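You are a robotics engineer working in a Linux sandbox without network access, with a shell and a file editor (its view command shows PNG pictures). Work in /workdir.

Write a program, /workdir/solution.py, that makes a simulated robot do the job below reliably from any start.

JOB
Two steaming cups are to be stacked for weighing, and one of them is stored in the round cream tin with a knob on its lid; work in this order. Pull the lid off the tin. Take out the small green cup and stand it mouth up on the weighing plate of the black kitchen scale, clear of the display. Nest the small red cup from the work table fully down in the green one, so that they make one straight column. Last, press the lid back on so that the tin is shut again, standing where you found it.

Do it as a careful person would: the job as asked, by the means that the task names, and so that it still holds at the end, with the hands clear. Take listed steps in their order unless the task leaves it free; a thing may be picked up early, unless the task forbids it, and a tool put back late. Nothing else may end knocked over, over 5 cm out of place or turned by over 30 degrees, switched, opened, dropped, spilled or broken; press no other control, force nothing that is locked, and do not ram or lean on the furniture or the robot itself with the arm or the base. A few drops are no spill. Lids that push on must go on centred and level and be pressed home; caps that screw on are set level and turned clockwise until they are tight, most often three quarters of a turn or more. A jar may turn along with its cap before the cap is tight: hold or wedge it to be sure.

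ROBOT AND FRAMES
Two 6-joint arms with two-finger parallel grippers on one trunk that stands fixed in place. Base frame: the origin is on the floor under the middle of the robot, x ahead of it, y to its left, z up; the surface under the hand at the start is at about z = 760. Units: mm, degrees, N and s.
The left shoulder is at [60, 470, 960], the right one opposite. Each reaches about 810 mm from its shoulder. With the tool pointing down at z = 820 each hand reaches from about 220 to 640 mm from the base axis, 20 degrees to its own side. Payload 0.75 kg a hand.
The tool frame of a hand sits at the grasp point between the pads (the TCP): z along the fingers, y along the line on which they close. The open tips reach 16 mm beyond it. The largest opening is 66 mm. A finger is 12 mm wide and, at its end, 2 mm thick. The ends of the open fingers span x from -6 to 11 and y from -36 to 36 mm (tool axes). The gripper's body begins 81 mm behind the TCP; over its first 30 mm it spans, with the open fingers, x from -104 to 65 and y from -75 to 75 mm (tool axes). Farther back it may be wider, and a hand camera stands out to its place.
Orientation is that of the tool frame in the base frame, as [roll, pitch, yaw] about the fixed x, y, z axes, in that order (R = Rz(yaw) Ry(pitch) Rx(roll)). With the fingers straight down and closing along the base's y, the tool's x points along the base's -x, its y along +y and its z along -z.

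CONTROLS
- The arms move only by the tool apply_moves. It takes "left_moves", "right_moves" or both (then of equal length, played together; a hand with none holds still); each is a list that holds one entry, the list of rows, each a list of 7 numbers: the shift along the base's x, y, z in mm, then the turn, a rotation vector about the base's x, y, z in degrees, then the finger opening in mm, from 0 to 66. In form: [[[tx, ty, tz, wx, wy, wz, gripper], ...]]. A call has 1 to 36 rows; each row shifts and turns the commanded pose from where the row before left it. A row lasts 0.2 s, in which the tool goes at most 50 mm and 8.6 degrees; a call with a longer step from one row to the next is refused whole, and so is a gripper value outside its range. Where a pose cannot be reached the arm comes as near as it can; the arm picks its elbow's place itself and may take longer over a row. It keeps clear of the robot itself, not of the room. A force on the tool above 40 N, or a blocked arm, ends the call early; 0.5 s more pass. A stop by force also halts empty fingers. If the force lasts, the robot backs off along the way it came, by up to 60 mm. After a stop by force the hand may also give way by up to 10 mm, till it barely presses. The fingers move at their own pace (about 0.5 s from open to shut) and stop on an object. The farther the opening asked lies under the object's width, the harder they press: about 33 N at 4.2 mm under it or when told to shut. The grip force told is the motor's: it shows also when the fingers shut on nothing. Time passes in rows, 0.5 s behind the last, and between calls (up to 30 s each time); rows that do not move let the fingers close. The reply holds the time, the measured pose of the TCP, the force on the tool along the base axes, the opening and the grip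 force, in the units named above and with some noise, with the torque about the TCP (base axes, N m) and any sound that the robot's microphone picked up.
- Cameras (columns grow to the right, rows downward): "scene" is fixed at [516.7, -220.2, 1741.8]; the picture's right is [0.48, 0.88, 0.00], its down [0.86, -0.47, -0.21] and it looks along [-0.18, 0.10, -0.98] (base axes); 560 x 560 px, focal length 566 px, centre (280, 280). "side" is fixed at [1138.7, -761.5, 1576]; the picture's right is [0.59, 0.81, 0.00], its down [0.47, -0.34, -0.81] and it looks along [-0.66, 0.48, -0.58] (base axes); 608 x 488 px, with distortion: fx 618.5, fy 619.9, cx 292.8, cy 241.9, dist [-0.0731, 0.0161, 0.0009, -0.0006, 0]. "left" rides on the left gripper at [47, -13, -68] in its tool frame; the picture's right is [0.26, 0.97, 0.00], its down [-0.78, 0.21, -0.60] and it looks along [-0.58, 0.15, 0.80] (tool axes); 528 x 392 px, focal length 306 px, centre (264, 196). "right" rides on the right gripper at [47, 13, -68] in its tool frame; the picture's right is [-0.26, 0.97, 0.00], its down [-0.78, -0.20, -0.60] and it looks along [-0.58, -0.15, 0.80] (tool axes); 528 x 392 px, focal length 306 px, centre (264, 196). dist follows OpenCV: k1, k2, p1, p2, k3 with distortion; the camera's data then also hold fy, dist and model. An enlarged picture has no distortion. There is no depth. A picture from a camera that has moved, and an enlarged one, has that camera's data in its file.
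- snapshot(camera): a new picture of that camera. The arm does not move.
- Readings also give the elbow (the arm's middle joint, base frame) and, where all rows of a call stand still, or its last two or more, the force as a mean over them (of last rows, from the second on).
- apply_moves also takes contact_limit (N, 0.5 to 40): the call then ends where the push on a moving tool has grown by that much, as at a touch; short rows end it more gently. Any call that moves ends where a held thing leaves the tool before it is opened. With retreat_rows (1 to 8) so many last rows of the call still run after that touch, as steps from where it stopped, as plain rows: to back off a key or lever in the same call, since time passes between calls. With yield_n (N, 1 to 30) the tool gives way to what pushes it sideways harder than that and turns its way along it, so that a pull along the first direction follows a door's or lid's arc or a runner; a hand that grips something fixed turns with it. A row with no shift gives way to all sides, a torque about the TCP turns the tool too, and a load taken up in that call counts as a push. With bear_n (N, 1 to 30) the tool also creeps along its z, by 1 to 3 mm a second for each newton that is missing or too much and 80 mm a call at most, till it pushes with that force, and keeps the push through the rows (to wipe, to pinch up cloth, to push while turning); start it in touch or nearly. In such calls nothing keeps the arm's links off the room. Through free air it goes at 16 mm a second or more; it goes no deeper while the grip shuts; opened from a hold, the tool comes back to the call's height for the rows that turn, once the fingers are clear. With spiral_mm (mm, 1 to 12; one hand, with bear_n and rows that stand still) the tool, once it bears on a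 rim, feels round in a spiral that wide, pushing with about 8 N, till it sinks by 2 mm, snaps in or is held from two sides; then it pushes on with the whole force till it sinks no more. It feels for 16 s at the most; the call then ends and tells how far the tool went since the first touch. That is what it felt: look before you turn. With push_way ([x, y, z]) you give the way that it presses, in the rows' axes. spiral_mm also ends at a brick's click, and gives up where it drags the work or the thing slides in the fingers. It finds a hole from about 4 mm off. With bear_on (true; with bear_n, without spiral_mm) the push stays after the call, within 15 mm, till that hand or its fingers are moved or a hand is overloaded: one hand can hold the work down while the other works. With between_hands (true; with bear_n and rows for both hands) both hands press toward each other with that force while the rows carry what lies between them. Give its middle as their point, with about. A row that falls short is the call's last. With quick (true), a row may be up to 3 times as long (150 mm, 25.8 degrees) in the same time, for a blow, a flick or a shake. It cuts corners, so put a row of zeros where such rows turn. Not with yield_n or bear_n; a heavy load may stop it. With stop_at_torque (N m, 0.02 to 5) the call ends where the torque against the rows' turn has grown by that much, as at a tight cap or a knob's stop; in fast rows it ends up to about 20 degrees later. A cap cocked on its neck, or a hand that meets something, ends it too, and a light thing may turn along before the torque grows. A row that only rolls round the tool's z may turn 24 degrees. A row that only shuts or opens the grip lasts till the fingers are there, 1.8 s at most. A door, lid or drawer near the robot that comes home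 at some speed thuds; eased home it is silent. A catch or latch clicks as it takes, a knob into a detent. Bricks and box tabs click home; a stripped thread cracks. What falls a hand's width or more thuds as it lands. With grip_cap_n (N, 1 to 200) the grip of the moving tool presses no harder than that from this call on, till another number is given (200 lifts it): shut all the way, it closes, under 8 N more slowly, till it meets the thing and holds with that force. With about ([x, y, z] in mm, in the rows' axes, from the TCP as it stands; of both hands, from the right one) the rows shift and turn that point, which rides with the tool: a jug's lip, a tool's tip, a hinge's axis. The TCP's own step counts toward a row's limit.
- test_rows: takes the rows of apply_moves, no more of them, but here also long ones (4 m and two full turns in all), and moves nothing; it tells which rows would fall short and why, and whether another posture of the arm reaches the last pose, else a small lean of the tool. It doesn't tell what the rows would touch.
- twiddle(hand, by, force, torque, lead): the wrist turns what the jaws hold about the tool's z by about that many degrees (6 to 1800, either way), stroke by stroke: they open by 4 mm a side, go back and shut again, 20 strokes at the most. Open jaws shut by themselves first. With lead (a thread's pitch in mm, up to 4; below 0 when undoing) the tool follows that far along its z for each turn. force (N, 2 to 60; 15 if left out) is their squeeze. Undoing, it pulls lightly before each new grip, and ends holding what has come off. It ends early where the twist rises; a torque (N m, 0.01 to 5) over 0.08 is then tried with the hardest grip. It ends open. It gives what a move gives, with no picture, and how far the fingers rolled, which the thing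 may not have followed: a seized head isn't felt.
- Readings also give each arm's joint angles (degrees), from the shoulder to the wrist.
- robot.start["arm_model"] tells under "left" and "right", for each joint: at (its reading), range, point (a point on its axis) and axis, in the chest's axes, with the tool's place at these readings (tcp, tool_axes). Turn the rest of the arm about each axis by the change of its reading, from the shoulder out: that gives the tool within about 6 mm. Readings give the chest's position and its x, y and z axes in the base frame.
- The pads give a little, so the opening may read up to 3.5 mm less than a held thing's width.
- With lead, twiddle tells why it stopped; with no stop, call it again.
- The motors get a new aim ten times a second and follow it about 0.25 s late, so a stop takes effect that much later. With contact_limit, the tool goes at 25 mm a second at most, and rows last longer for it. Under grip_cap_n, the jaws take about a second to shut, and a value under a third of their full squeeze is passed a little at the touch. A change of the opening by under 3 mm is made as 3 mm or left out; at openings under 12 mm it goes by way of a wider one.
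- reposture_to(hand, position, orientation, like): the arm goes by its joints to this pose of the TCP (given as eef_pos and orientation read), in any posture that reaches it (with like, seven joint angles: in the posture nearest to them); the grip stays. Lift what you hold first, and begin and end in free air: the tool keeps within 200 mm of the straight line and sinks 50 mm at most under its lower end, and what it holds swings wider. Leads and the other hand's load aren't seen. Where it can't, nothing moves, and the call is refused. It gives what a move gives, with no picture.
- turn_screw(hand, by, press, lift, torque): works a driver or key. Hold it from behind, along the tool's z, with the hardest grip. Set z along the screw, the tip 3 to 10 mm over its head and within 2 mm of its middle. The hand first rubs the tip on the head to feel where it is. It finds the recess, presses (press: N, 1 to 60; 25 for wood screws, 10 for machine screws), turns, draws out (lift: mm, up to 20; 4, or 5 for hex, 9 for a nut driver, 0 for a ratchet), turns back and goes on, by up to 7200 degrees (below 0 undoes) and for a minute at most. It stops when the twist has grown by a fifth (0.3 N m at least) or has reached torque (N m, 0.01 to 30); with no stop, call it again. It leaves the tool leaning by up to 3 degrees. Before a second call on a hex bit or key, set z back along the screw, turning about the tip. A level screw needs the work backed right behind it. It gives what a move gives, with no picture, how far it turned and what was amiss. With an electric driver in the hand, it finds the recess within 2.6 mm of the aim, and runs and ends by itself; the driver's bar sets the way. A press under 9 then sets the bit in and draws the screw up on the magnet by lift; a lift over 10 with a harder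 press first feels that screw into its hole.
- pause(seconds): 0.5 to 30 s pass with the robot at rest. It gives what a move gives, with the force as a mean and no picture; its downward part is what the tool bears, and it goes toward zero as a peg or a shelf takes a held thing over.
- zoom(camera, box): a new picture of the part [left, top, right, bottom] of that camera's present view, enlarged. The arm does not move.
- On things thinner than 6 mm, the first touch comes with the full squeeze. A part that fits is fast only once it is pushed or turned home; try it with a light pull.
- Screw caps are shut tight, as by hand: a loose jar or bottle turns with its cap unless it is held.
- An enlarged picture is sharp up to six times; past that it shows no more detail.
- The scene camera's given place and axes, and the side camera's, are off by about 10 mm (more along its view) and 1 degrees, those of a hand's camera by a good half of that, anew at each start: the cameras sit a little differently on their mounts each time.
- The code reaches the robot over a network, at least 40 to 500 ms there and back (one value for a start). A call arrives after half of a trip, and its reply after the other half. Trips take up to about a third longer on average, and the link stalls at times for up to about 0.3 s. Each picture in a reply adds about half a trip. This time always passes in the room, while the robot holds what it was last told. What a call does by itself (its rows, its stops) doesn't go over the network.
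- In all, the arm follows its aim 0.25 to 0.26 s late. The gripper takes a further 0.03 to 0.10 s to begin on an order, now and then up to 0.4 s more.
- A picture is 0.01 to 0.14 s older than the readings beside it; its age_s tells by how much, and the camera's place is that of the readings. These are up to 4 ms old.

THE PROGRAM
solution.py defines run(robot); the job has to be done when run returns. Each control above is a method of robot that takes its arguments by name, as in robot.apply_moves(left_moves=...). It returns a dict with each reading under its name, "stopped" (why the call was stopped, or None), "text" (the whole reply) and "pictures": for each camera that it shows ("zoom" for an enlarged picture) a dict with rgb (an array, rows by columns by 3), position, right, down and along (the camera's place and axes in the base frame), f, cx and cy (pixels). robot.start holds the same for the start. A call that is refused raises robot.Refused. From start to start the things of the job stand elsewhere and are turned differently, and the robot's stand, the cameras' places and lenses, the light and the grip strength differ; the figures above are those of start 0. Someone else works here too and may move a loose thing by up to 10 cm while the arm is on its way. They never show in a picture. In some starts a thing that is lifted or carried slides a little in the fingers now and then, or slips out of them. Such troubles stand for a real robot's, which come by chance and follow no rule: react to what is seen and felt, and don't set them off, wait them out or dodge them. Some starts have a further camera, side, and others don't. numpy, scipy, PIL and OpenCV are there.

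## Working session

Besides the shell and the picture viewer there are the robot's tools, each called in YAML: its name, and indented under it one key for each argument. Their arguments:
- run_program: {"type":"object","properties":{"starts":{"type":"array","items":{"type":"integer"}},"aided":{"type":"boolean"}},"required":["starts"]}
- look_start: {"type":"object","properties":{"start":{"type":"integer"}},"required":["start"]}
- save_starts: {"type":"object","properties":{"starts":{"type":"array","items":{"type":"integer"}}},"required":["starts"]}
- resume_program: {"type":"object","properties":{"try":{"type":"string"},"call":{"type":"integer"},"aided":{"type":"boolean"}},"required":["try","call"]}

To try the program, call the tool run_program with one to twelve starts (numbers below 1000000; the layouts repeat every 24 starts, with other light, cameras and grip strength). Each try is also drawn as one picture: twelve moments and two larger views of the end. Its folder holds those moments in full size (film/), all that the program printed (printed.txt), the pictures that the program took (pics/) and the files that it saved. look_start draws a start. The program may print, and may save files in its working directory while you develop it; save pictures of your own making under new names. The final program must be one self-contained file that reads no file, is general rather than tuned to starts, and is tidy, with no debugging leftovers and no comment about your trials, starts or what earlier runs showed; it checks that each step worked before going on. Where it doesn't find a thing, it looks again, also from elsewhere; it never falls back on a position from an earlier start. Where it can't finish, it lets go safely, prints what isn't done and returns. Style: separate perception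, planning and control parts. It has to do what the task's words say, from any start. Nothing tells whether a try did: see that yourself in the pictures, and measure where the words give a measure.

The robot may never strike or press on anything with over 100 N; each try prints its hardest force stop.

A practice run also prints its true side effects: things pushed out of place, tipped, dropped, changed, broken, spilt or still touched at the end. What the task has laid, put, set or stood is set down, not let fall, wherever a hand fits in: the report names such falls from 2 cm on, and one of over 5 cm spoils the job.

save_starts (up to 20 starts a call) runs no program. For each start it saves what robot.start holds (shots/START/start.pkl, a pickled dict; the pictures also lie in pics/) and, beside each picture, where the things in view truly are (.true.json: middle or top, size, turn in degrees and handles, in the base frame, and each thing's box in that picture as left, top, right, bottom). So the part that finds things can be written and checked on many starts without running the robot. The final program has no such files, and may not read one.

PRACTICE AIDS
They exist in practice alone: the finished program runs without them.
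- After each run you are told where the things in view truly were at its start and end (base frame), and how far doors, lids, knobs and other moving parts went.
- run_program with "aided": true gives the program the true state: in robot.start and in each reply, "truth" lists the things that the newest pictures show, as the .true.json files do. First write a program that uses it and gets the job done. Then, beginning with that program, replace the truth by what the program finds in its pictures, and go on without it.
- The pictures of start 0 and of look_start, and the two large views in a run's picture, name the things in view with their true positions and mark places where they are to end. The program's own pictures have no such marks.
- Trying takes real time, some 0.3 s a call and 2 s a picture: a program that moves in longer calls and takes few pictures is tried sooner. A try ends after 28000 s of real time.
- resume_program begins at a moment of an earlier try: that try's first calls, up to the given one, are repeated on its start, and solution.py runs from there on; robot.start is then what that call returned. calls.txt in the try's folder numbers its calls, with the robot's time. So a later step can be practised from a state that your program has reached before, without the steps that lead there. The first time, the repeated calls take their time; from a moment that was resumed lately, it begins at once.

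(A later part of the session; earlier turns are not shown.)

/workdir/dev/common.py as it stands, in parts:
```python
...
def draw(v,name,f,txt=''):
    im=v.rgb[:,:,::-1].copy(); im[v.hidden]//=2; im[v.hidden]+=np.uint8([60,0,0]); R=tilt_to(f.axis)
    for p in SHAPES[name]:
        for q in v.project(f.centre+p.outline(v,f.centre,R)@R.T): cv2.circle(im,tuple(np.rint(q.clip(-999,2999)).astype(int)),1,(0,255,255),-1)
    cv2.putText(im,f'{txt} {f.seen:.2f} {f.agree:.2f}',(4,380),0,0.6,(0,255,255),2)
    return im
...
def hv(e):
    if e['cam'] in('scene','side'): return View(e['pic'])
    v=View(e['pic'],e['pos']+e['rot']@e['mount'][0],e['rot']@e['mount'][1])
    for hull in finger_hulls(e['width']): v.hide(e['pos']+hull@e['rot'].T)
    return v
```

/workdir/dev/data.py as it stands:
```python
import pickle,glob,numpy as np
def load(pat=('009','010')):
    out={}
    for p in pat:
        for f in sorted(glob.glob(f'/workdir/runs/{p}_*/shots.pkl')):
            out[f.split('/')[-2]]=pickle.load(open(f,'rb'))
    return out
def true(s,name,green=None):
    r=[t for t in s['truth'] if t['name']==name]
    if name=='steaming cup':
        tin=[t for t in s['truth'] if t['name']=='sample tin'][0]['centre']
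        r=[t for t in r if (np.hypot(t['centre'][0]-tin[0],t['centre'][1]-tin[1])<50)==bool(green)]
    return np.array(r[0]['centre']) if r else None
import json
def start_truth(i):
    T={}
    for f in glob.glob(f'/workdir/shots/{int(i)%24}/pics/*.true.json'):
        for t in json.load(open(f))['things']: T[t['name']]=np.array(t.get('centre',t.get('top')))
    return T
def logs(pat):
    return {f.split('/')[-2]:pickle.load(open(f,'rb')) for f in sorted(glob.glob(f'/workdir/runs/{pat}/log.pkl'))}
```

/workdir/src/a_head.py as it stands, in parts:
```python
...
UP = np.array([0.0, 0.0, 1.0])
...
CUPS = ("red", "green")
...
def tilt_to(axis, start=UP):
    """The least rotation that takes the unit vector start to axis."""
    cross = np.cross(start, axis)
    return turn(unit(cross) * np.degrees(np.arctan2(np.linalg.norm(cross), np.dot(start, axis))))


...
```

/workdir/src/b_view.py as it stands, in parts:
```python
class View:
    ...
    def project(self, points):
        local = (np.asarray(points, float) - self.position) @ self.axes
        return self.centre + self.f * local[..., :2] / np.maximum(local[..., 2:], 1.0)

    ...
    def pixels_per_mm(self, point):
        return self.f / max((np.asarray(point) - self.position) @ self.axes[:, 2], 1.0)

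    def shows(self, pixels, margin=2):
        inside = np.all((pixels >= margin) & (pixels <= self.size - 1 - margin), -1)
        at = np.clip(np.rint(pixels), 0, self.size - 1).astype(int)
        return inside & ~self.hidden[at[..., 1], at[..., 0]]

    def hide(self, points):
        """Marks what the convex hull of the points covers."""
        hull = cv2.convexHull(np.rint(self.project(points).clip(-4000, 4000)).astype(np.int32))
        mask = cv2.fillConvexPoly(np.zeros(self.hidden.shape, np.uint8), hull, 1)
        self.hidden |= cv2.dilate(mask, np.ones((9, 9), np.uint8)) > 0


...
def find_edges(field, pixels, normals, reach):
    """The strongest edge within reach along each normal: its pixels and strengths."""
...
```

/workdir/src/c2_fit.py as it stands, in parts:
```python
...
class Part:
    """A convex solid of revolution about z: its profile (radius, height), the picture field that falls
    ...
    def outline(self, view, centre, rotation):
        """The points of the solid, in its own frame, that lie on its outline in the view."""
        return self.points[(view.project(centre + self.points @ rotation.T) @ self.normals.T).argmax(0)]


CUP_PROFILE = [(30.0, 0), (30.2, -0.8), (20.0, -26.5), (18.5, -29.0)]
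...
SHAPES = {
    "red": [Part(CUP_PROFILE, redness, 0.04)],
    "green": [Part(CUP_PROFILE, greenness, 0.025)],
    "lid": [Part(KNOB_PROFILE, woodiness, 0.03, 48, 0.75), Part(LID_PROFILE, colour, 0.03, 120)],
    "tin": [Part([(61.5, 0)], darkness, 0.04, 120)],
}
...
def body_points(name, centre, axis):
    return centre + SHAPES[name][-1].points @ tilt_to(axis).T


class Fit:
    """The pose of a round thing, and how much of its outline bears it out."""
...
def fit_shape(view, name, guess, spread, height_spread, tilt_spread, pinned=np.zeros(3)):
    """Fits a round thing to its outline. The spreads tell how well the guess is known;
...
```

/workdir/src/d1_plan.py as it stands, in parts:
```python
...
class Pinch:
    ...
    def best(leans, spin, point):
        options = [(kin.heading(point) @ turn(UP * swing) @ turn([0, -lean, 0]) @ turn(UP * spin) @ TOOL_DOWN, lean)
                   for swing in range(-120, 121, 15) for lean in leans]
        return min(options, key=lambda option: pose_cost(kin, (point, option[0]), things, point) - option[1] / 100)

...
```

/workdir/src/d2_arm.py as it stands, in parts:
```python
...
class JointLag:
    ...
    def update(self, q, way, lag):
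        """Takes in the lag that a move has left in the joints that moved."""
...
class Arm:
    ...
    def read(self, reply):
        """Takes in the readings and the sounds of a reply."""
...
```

```bash
cd /workdir && sed -n 81,95p runs/044_start323/dbg.txt | cut -c1-170; cat > /tmp/v.py <<'EOF'
exec(open('/workdir/dev/common.py').read())
import pickle
def get(run,n):
    L=pickle.load(open(f'/workdir/runs/{run}/log.pkl','rb')); return [e for e in L if e['n']==n][0]
e=get('044_start321',176); v=hv(e); f=fit_shape(v,'lid',Fit(np.array([392.2,-367.7,799.2])),9,8,3)
ims=[draw(v,'lid',f,'321')]
e=get('044_start323',99); v=hv(e); f=fit_shape(v,'red',Fit(np.array([357.2,191.5,791.3])),9,8,3); print(f.centre,f.seen,f.agree,e['truth'] and [(t['name'],t['centre']) for t in e['truth'] if 'cup' in t['name']])
ims+=[draw(v,'red',f,'323'),v.rgb[:,:,::-1]]
ims2=[cv2.imread(f'/workdir/runs/043_start322/pics/{n}_left.png') for n in ('114','117','119')]
cv2.imwrite('/workdir/view/a.png',np.vstack([np.hstack(ims),np.hstack(ims2)]))
EOF
python /tmp/v.py; sed -n 60,125p runs/043_start322/calls.txt | cut -c1-100
```

```text
 #104 t=141 locate red
     fit #106 red [438.8 182.3 792.7] d [-3.7 -0.2 -8.3] ax [-0.5 -0.1] /1 1.00 0.78 
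     fit #106 red [438.8 182.3 792.7] d [ 0.  0. -0.] ax [-0.5 -0. ] /1 1.00 0.77 
     fit #108 red [437.9 183.1 791.1] d [ 0.3  1.  -0.8] ax [ 0.1 -0.3] /0 1.00 0.89 
   at [438.1 182.6 791.2] /0.1 left skew [-0.7 -0.   0. ]  tin[411,-160,800] cup[428,37,793] cup[436,185,775] ale[411,40,769] lid[453,-381,782]
 #108 t=145 take_cup red left
 #108 t=145 locate red
     fit #110 red [437.9 182.8 791.1] d [-0.2  0.2 -0.1] ax [ 0.  -0.2] /0 1.00 0.88 
   at [438.  182.6 791.2] /0.1 left skew [-0.8 -0.1  0. ]  tin[411,-160,800] cup[428,37,793] cup[436,185,775] ale[411,40,769] lid[453,-381,782]
     fit #115 red [436.  184.7 787.4] d [-2.   2.1 -3.8] ax [-0.8 -0.3] /1 0.82 0.86 
     fit #117 red [435.8 184.6 788.4] d [-0.  -0.1  0. ] ax [-0.4 -0.2] /0 0.80 0.68 
     fit #117 red [435.8 184.6 788.4] d [-0. -0.  0.] ax [-0.4 -0.3] /1 0.80 0.67 
     fit #119 red [436.  184.6 788.7] d [ 0.1 -0.  -0. ] ax [-0.3  0. ] /0 0.81 0.75 
     fit #119 red [436.  184.6 788.7] d [0. 0. 0.] ax [-0.3  0. ] /0 0.81 0.74 
     fit #125 red [439.  184.4 817.2] d [ 1.2 -1.2 -0.8] ax [ 0.2 -0.3] /0 0.58 0.83 
60 80.9 s apply_moves
61 81.1 s snapshot
62 82.5 s apply_moves
63 82.7 s snapshot
64 84.2 s apply_moves
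65 84.3 s snapshot
66 86.2 s apply_moves
67 88.0 s apply_moves
68 89.1 s apply_moves
69 90.4 s apply_moves
70 92.3 s apply_moves
71 92.5 s snapshot
72 94.9 s apply_moves
73 97.0 s apply_moves
74 99.1 s apply_moves
75 99.3 s snapshot
76 100.8 s apply_moves
77 102.5 s apply_moves
78 103.8 s apply_moves
79 105.1 s apply_moves
80 106.3 s apply_moves
81 107.6 s apply_moves
82 108.9 s apply_moves
83 110.0 s apply_moves
84 111.2 s apply_moves
85 112.9 s apply_moves
86 114.4 s apply_moves
87 116.9 s apply_moves
88 117.1 s snapshot
89 120.3 s apply_moves
90 120.5 s snapshot
91 121.6 s snapshot
92 124.6 s apply_moves
93 126.7 s apply_moves
94 126.9 s snapshot
95 130.1 s apply_moves
96 130.3 s snapshot
97 132.8 s apply_moves
98 132.9 s snapshot
99 136.4 s apply_moves
100 140.7 s apply_moves
101 142.0 s apply_moves
102 142.2 s snapshot
103 146.3 s apply_moves
104 147.6 s apply_moves
105 149.2 s apply_moves
106 149.4 s snapshot
107 150.9 s apply_moves
108 151.1 s snapshot
109 152.8 s apply_moves
110 153.9 s apply_moves
111 155.2 s apply_moves
112 157.1 s apply_moves
113 158.3 s apply_moves
114 160.2 s apply_moves
115 164.1 s apply_moves
116 167.2 s apply_moves
117 167.4 s snapshot
118 170.8 s apply_moves
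119 175.1 s apply_moves
120 176.4 s apply_moves
121 176.5 s snapshot
122 181.8 s apply_moves
123 184.8 s apply_moves
124 186.1 s apply_moves
125 186.3 s snapshotTraceback (most recent call last):
  File "/tmp/v.py", line 7, in <module>
    e=get('044_start323',99); v=hv(e); f=fit_shape(v,'red',Fit(np.array([357.2,191.5,791.3])),9,8,3); print(f.centre,f.seen,f.agree,e['truth'] and [(t['name'],t['centre']) for t in e['truth'] if 'cup' in t['name']])
                                                                                                                                                               ~^^^^^^^^^^
KeyError: 'centre'
```

View /workdir/view/a.png

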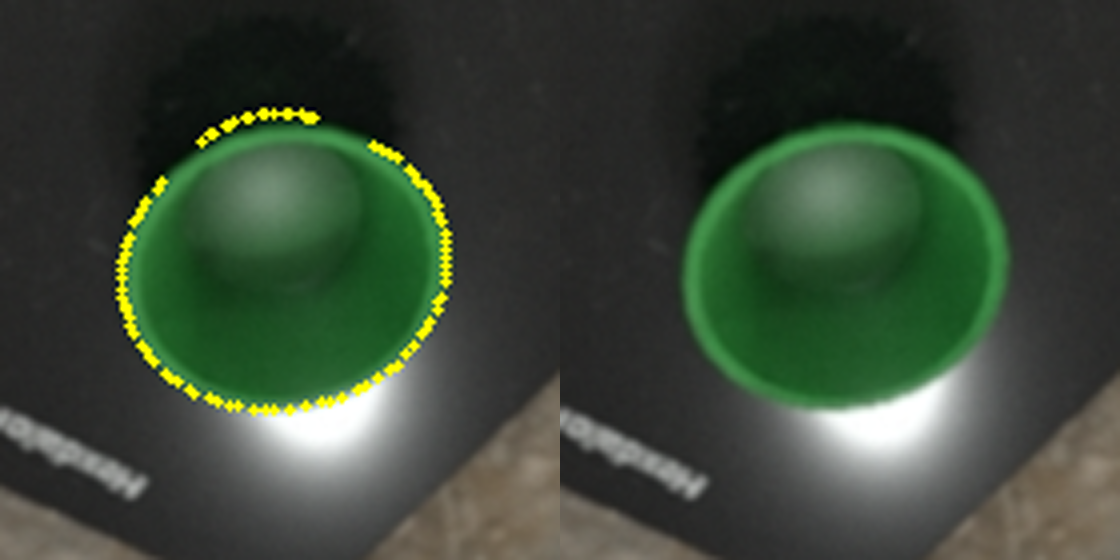

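```bash
cd /workdir && ls runs/043_start322/pics | grep png | sed -n 30,75p | tr '\n' ' '; cat > /tmp/v.py <<'EOF'
exec(open('/workdir/dev/common.py').read())
import pickle,glob
def get(run,n):
    L=pickle.load(open(f'/workdir/runs/{run}/log.pkl','rb')); return [e for e in L if e['n']==n][0]
e=get('044_start321',176); v=hv(e); f=fit_shape(v,'lid',Fit(np.array([392.2,-367.7,799.2])),9,8,3)
ims=[draw(v,'lid',f,'321')]
fs=sorted(glob.glob('/workdir/runs/043_start322/pics/*_left.png'))[1:9]
for f in fs:
    im=cv2.imread(f); cv2.putText(im,f[-12:],(4,380),0,0.6,(0,255,255),2); ims.append(im)
cv2.imwrite('/workdir/view/a.png',np.vstack([np.hstack(ims[i:i+3]) for i in (0,3,6)]))
EOF
python /tmp/v.py
```

```text
110_scene.png 111_scene.png 114_left.png 117_left.png 119_left.png 124_right.png 129_right.png 131_right.png 142_left.png 147_right.png 152_left.png 158_right.png 160_scene.png 162_right.png 167_left.png 171_right.png 176_left.png 182_right.png 185_scene.png 187_right.png 192_left.png 196_right.png 200_scene.png 202_right.png 206_left.png 211_right.png 213_scene.png 215_right.png 219_left.png 224_right.png 229_left.png 235_right.png 237_scene.png 239_right.png 243_left.png 249_right.png 251_scene.png 253_right.png 257_left.png 262_right.png 266_left.png 271_right.png 274_scene.png 276_right.png 280_left.png 285_right.png 
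```

View /workdir/view/a.png

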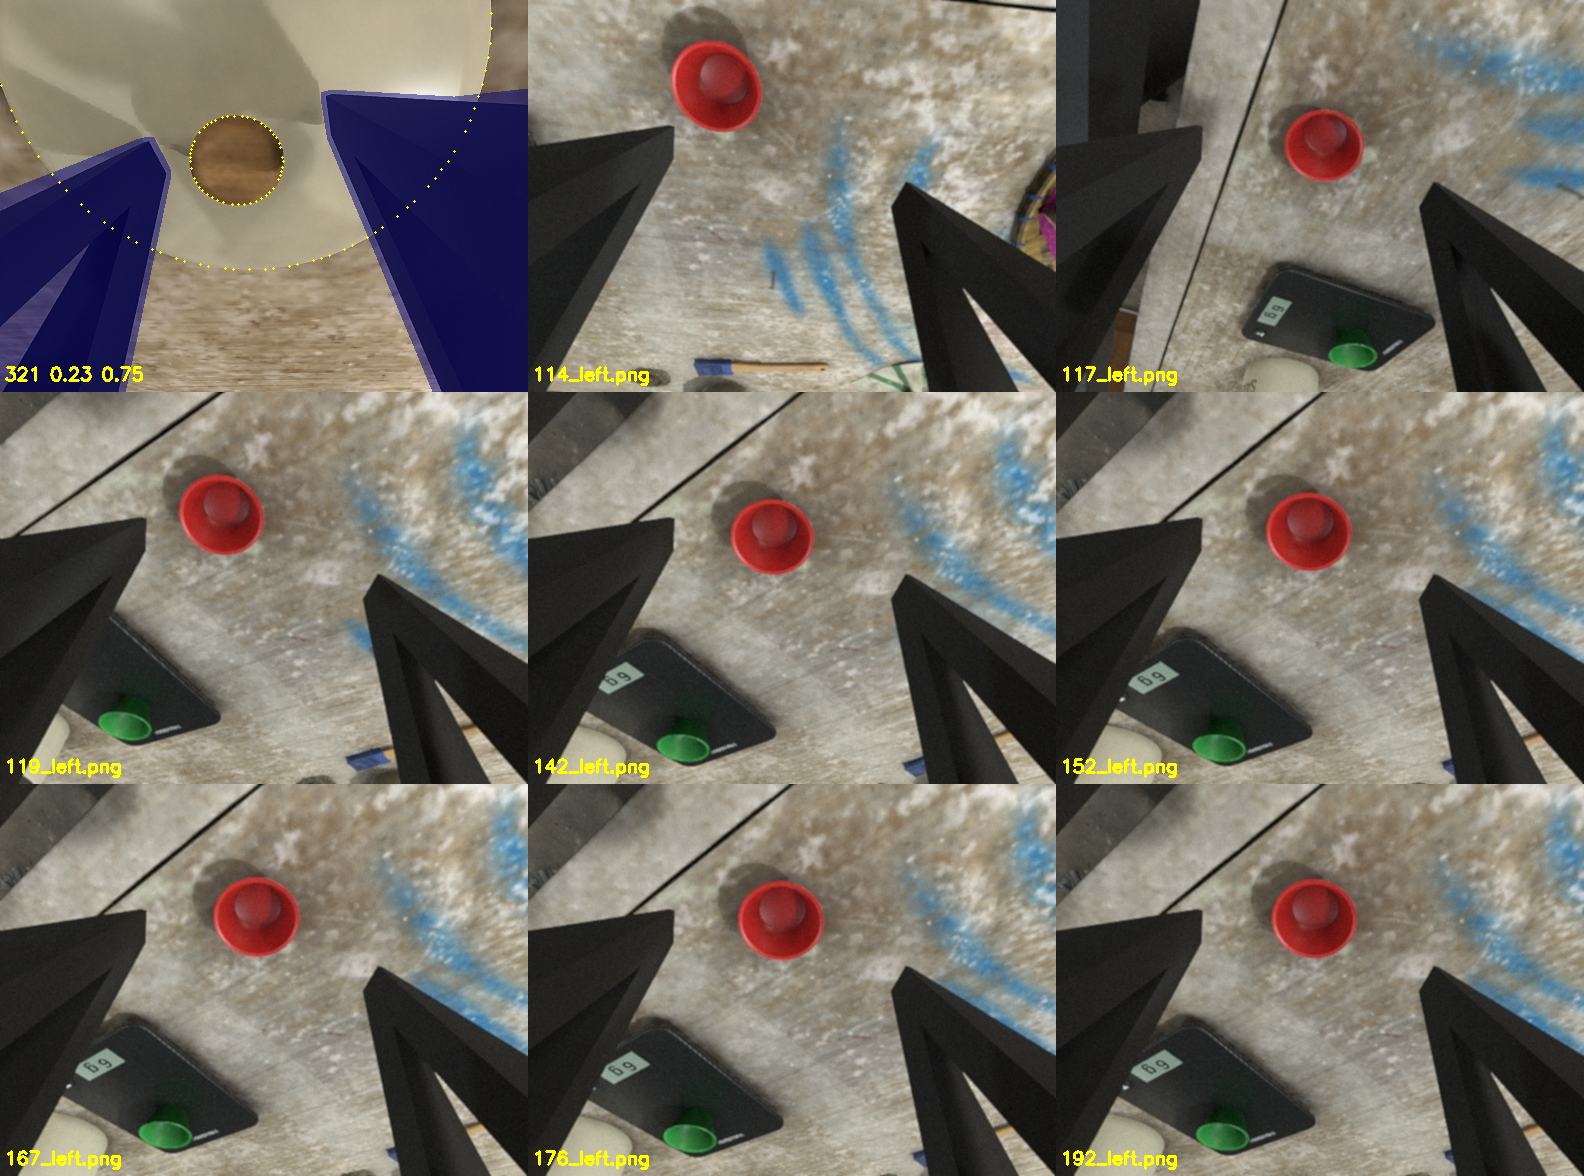

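```bash
cd /workdir && cat > /tmp/v.py <<'EOF'
import cv2,json,numpy as np
ims=[]
for n in (107,124,129,131,147,158,162,171,182):
    f=f'/workdir/runs/043_start322/pics/{n}_right'
    im=cv2.imread(f+'.png'); j=json.load(open(f+'.json')); print(n,j['position'],j['along']); cv2.putText(im,f[-9:],(4,380),0,0.6,(0,255,255),2); ims.append(im)
cv2.imwrite('/workdir/view/a.png',np.vstack([np.hstack(ims[i:i+3]) for i in (0,3,6)]))
EOF
python /tmp/v.py; sed -n '/ nest_red/,/lower_into/p' runs/044_start322/dbg.txt | cut -c1-170 | head -40
```

```text
107 [393.5, -142.2, 1026.5] [0.5492, 0.2171, -0.807]
124 [241.7, 4.9, 982.4] [0.4913, 0.668, -0.559]
129 [248.6, 110.0, 869.6] [0.6713, 0.0223, -0.7409]
131 [248.6, 108.0, 864.9] [0.6871, 0.0502, -0.7249]
147 [241.4, 3.0, 978.3] [0.5082, 0.6899, -0.5155]
158 [241.2, 3.5, 980.9] [0.508, 0.6909, -0.5144]
162 [237.3, -3.8, 1014.5] [0.5018, 0.6792, -0.5356]
171 [241.6, 1.1, 979.6] [0.501, 0.6888, -0.524]
182 [241.3, 1.1, 976.5] [0.5034, 0.6906, -0.5193]
#84 t=115 nest_red
 #84 t=115 locate red
     fit #92 red [318.5 151.5 788.8] d [-16.5 -18.5  -0.2] ax [ 0.6 -1. ] /1 1.00 0.92 
   at [319.8 149.1 789.8] /0.1 left skew [-0.2 -1.   0. ]  tin[450,-295,800] cup[476,-92,793] cup[318,148,775] lid[453,-464,782] ale[450,-94,769]
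 #92 t=127 take_cup red right
 #92 t=127 locate red
     fit #96 red [318.5 153.1 790. ] d [-1.4  3.9  0.2] ax [ 0.  -0.8] /1 1.00 0.73 
     fit #96 red [318.5 153.1 790. ] d [-0. -0.  0.] ax [ 0.  -0.7] /1 1.00 0.73 
     fit #96 red [318.5 153.1 789.9] d [-1.3  4.   0. ] ax [-0.  -0.9] /1 1.00 0.77 
     fit #96 red [318.5 153.2 790.1] d [ -1.5  -1.8 -10.9] ax [ 0.1 -0.3] /0 1.00 0.70 
     fit #96 red [318.5 153.1 789.9] d [-0.  -0.1  0.1] ax [ 0.  -0.9] /1 1.00 0.73 
   at [318.4 151.4 787.9] /0.2 right skew [ 3.7 -1.   0. ]  tin[450,-295,800] cup[476,-92,793] cup[318,148,775] ale[450,-94,769]
     fit #100 red [314.2 152.3 788. ] d [-4.2  1.   0.1] ax [ 0.6 -1.5] /2 0.81 0.52 
     fit #100 red [314.2 152.4 787.9] d [ 0.   0.  -0.1] ax [ 0.7 -1.6] /2 0.81 0.66 
     fit #102 red [314.4 153.5 786.1] d [ 0.2  1.1 -0.1] ax [1.7 1.9] /3 0.81 0.63 
     fit #102 red [314.3 153.5 786.3] d [-0.  -0.1  0.2] ax [1.8 2. ] /3 0.81 0.62 
     fit #108 red [316.  151.1 820.2] d [ 1.5  0.5 -1.6] ax [-0.1 -7.5] /7 0.57 0.41 BAD
     fit #108 red [315.5 151.1 820.6] d [ 1.   0.4 -1.3] ax [-1.2 -6.8] /7 0.57 0.47 BAD
   load [  2.5 -25.6  16.4] [  0.  -21.5] w 4.2 tin[450,-295,800] cup[476,-92,793] cup[319,148,807]/6 ale[450,-94,769]
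 #108 t=153 lower_into_green right
```

View /workdir/view/a.png

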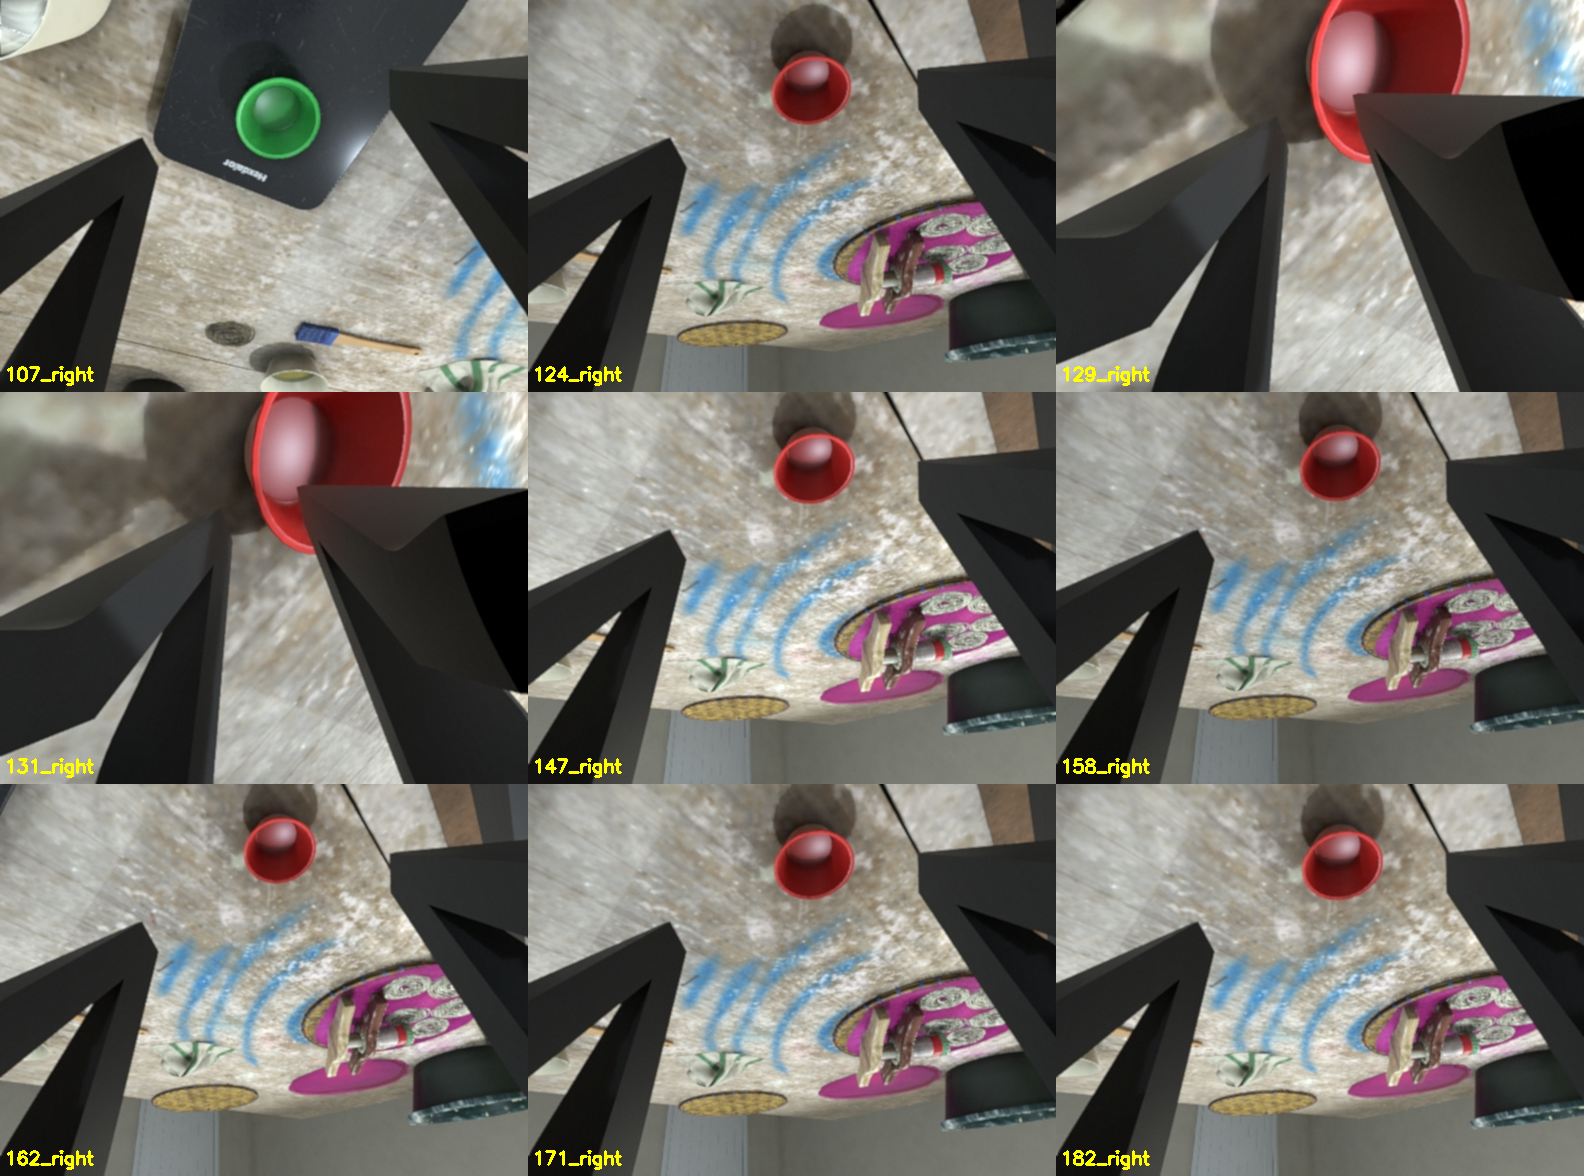

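```bash
cd /workdir && cat > dev/cupset.py <<'EOF'
# builds /tmp/cupset.pkl: hand pictures with a cup fit, their guesses and truth
exec(open('/workdir/dev/common.py').read())
import pickle,glob,re,os
S=[]
for d in sorted(glob.glob('/workdir/runs/0*')):
    if int(os.path.basename(d)[:3])<32 or not os.path.exists(d+'/log.pkl'): continue
    L={e['n']:e for e in pickle.load(open(d+'/log.pkl','rb'))}
    tag='';best={}
    for l in open(d+'/dbg.txt'):
        m=re.match(r' #\d+ t=\d+ (\w+)',l)
        if m: tag=m.group(1)
        m=re.match(r'\s+fit #(\d+) (red|green) \[(.*?)\] d \[(.*?)\] ax \[(.*?)\] /(\d+) (\S+) (\S+)',l)
        if m:
            k=(int(m.group(1)),m.group(2)); c=np.array(m.group(3).split(),float); dd=np.array(m.group(4).split(),float); ag=float(m.group(8)); tilt=int(m.group(6))
            if tilt>40: continue
            first=best.get(k,{}).get('guess',c-dd)
            if k not in best or ag>best[k]['agree']: best[k]=dict(centre=c,agree=ag,tag=tag,tilt=tilt,guess=first)
    for (n,name),b in best.items():
        e=L.get(n)
        if not e or e['cam'] not in('left','right') or not e.get('truth'): continue
        ts=[t for t in e['truth'] if t['name']=='steaming cup']
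        if not ts: continue
        t=min(ts,key=lambda t:np.linalg.norm(np.array(t['centre'])+14*UP-b['centre']))
        if np.linalg.norm(np.array(t['centre'])+14*UP-b['centre'])>25: continue
        e=dict(e); e['truth']=None
        S.append(dict(b,run=os.path.basename(d),n=n,name=name,e=e,true=np.array(t['centre'])+14.5*UP,ttilt=t.get('tilt',0) or 0,held=bool(e['load'] and e['load'][0]==name)))
print(len(S)); pickle.dump(S,open('/tmp/cupset.pkl','wb'))
EOF
python dev/cupset.py; cat > /tmp/ev.py <<'EOF'
exec(open('/workdir/dev/common.py').read())
import pickle,os,collections
from multiprocessing import Pool
cv2.setNumThreads(1)
S=pickle.load(open('/tmp/cupset.pkl','rb'))
BODY={n:SHAPES[n] for n in CUPS}
RIM={'red':[Part(CUP_PROFILE[:2],redness,0.04)],'green':[Part(CUP_PROFILE[:2],greenness,0.025)]}
def one(s):
    e=s['e']; v=hv(e); name=s['name']
    if s['held']:
        g=Fit(e['pos']+e['rot']@e['load'][1],e['rot']@e['load'][2])
        near,wide=(fit_shape(v,name,g,k,k,k,e['rot'][:,1]) for k in (4,14))
        return wide if wide.agree>near.agree+0.1 else near
    if e['load']: v.hide(body_points(e['load'][0],e['pos']+e['rot']@e['load'][1],e['rot']@e['load'][2]))
    g=s['guess'] if np.linalg.norm(s['guess']-s['centre'])<8 else s['centre']+[3,-2,2]
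    f=fit_shape(v,name,Fit(g),9,1.5 if e['load'] else 8,3.5)
    if f.agree<0.8:
        f2=fit_shape(v,name,f,4,8,3.5); f=max((f,f2),key=lambda f:f.agree)
    return f
def job(i):
    r=[]
    for M in (BODY,RIM):
        SHAPES.update(M); f=one(S[i]); r.append((f.centre,f.axis,f.seen,f.agree))
    return r
with Pool(2) as p: R=p.map(job,range(len(S)))
pickle.dump(R,open('/tmp/ev.pkl','wb'))
G=collections.defaultdict(list)
for s,r in zip(S,R): G[(s['name'],'held' if s['held'] else s['tag'])].append((s,r))
np.set_printoptions(precision=2)
for k,g in sorted(G.items()):
    if len(g)<8: continue
    for j,nm in enumerate(('body','rim')):
        ag=np.array([r[j][3] for s,r in g]); err=np.array([r[j][0]-s['true'] for s,r in g]); tl=np.array([abs(np.degrees(np.arccos(r[j][1][2]))-s['ttilt']) for s,r in g])
        print(k,len(g),nm,'agree',np.percentile(ag,[0,5,25,50]),'xy %.2f z %.2f±%.2f tilt %.2f'%(np.sqrt((err[:,:2]**2).sum(1).mean()),err[:,2].mean(),err[:,2].std(),np.sqrt((tl**2).mean())))
EOF
time timeout 570 python /tmp/ev.py
```

```text
986
('green', 'held') 94 body agree [0.45 0.51 0.6  0.66] xy 6.48 z -1.59±2.24 tilt 1.28
('green', 'held') 94 rim agree [0.47 0.56 0.64 0.69] xy 6.41 z -1.57±2.20 tilt 1.25
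('green', 'locate') 153 body agree [0.64 0.73 0.9  0.93] xy 5.12 z 0.19±2.41 tilt 1.49
('green', 'locate') 153 rim agree [0.7  0.82 0.91 0.94] xy 5.12 z 0.20±2.38 tilt 1.47
('green', 'locate_tin') 132 body agree [0.66 0.74 0.8  0.83] xy 4.26 z -0.89±1.21 tilt 0.72
('green', 'locate_tin') 132 rim agree [0.66 0.74 0.8  0.83] xy 4.26 z -0.89±1.21 tilt 0.72
('green', 'lower_into_green') 102 body agree [0.6  0.76 0.82 0.87] xy 4.55 z 0.89±1.87 tilt 1.50
('green', 'lower_into_green') 102 rim agree [0.69 0.79 0.83 0.86] xy 4.62 z 0.82±1.90 tilt 1.34
('red', 'held') 159 body agree [0.41 0.57 0.66 0.72] xy 4.63 z -0.86±2.08 tilt 1.32
('red', 'held') 159 rim agree [0.39 0.54 0.65 0.71] xy 4.63 z -1.04±2.07 tilt 1.24
('red', 'locate') 300 body agree [0.14 0.61 0.7  0.78] xy 5.29 z 0.06±2.56 tilt 3.57
('red', 'locate') 300 rim agree [0.14 0.74 0.82 0.87] xy 5.27 z 0.16±2.37 tilt 3.46
('red', 'lower_into_green') 46 body agree [0.54 0.67 0.72 0.75] xy 4.50 z 0.47±1.99 tilt 1.09
('red', 'lower_into_green') 46 rim agree [0.73 0.76 0.8  0.84] xy 4.50 z 0.46±2.00 tilt 1.12
real	0m59.427s
user	1m50.539s
sys	0m3.440s
```

```bash
cd /workdir && cat > /tmp/ev2.py <<'EOF'
exec(open('/workdir/dev/common.py').read())
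import pickle
S=pickle.load(open('/tmp/cupset.pkl','rb')); R=pickle.load(open('/tmp/ev.pkl','rb'))
SHAPES.update({'red':[Part(CUP_PROFILE[:2],redness,0.04)],'green':[Part(CUP_PROFILE[:2],greenness,0.025)]})
order=np.argsort([r[1][3] for r in R]); pick=list(order[:4])+list(order[[10,20,40,80,120,160,240,320]])
ims=[]
for i in pick:
    s=S[i]; e=s['e']; v=hv(e); c,a,seen,ag=R[i][1]; p=SHAPES[s['name']][0]; Rm=tilt_to(a)
    if e['load'] and not s['held']: v.hide(body_points(e['load'][0],e['pos']+e['rot']@e['load'][1],e['rot']@e['load'][2]))
    px=v.project(c+p.outline(v,c,Rm)@Rm.T); found,st=find_edges(np.ascontiguousarray(p.field(v)),px,p.normals,3)
    res=((found-px)*p.normals).sum(1)
    cc=v.project(c); half=int(38*v.pixels_per_mm(c)); k=400/(2*half)
    M=np.array([[k,0,200-k*cc[0]],[0,k,200-k*cc[1]]]); im=cv2.warpAffine(v.rgb[:,:,::-1].copy(),M,(400,400),flags=cv2.INTER_CUBIC)
    for q,n,r,t,sh in zip(px,p.normals,res,st,v.shows(px)):
        if not sh: continue
        q2=M@np.r_[q,1]; col=(0,255,255) if t>p.contrast and abs(r)<1.2 else ((255,0,255) if t>p.contrast else (255,255,0))
        cv2.circle(im,tuple(np.rint(q2).astype(int)),2,col,-1)
        if t>p.contrast: cv2.line(im,tuple(np.rint(q2).astype(int)),tuple(np.rint(q2+n*r*8).astype(int)),col,1)
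    cv2.putText(im,f"{s['run'][9:]}#{s['n']} {'held' if s['held'] else s['tag'][:8]} {ag:.2f}",(4,392),0,0.6,(255,255,255),2); ims.append(im)
cv2.imwrite('/workdir/view/a.png',np.vstack([np.hstack(ims[i:i+4]) for i in (0,4,8)]))
EOF
python /tmp/ev2.py
```

```text
(no output)
```

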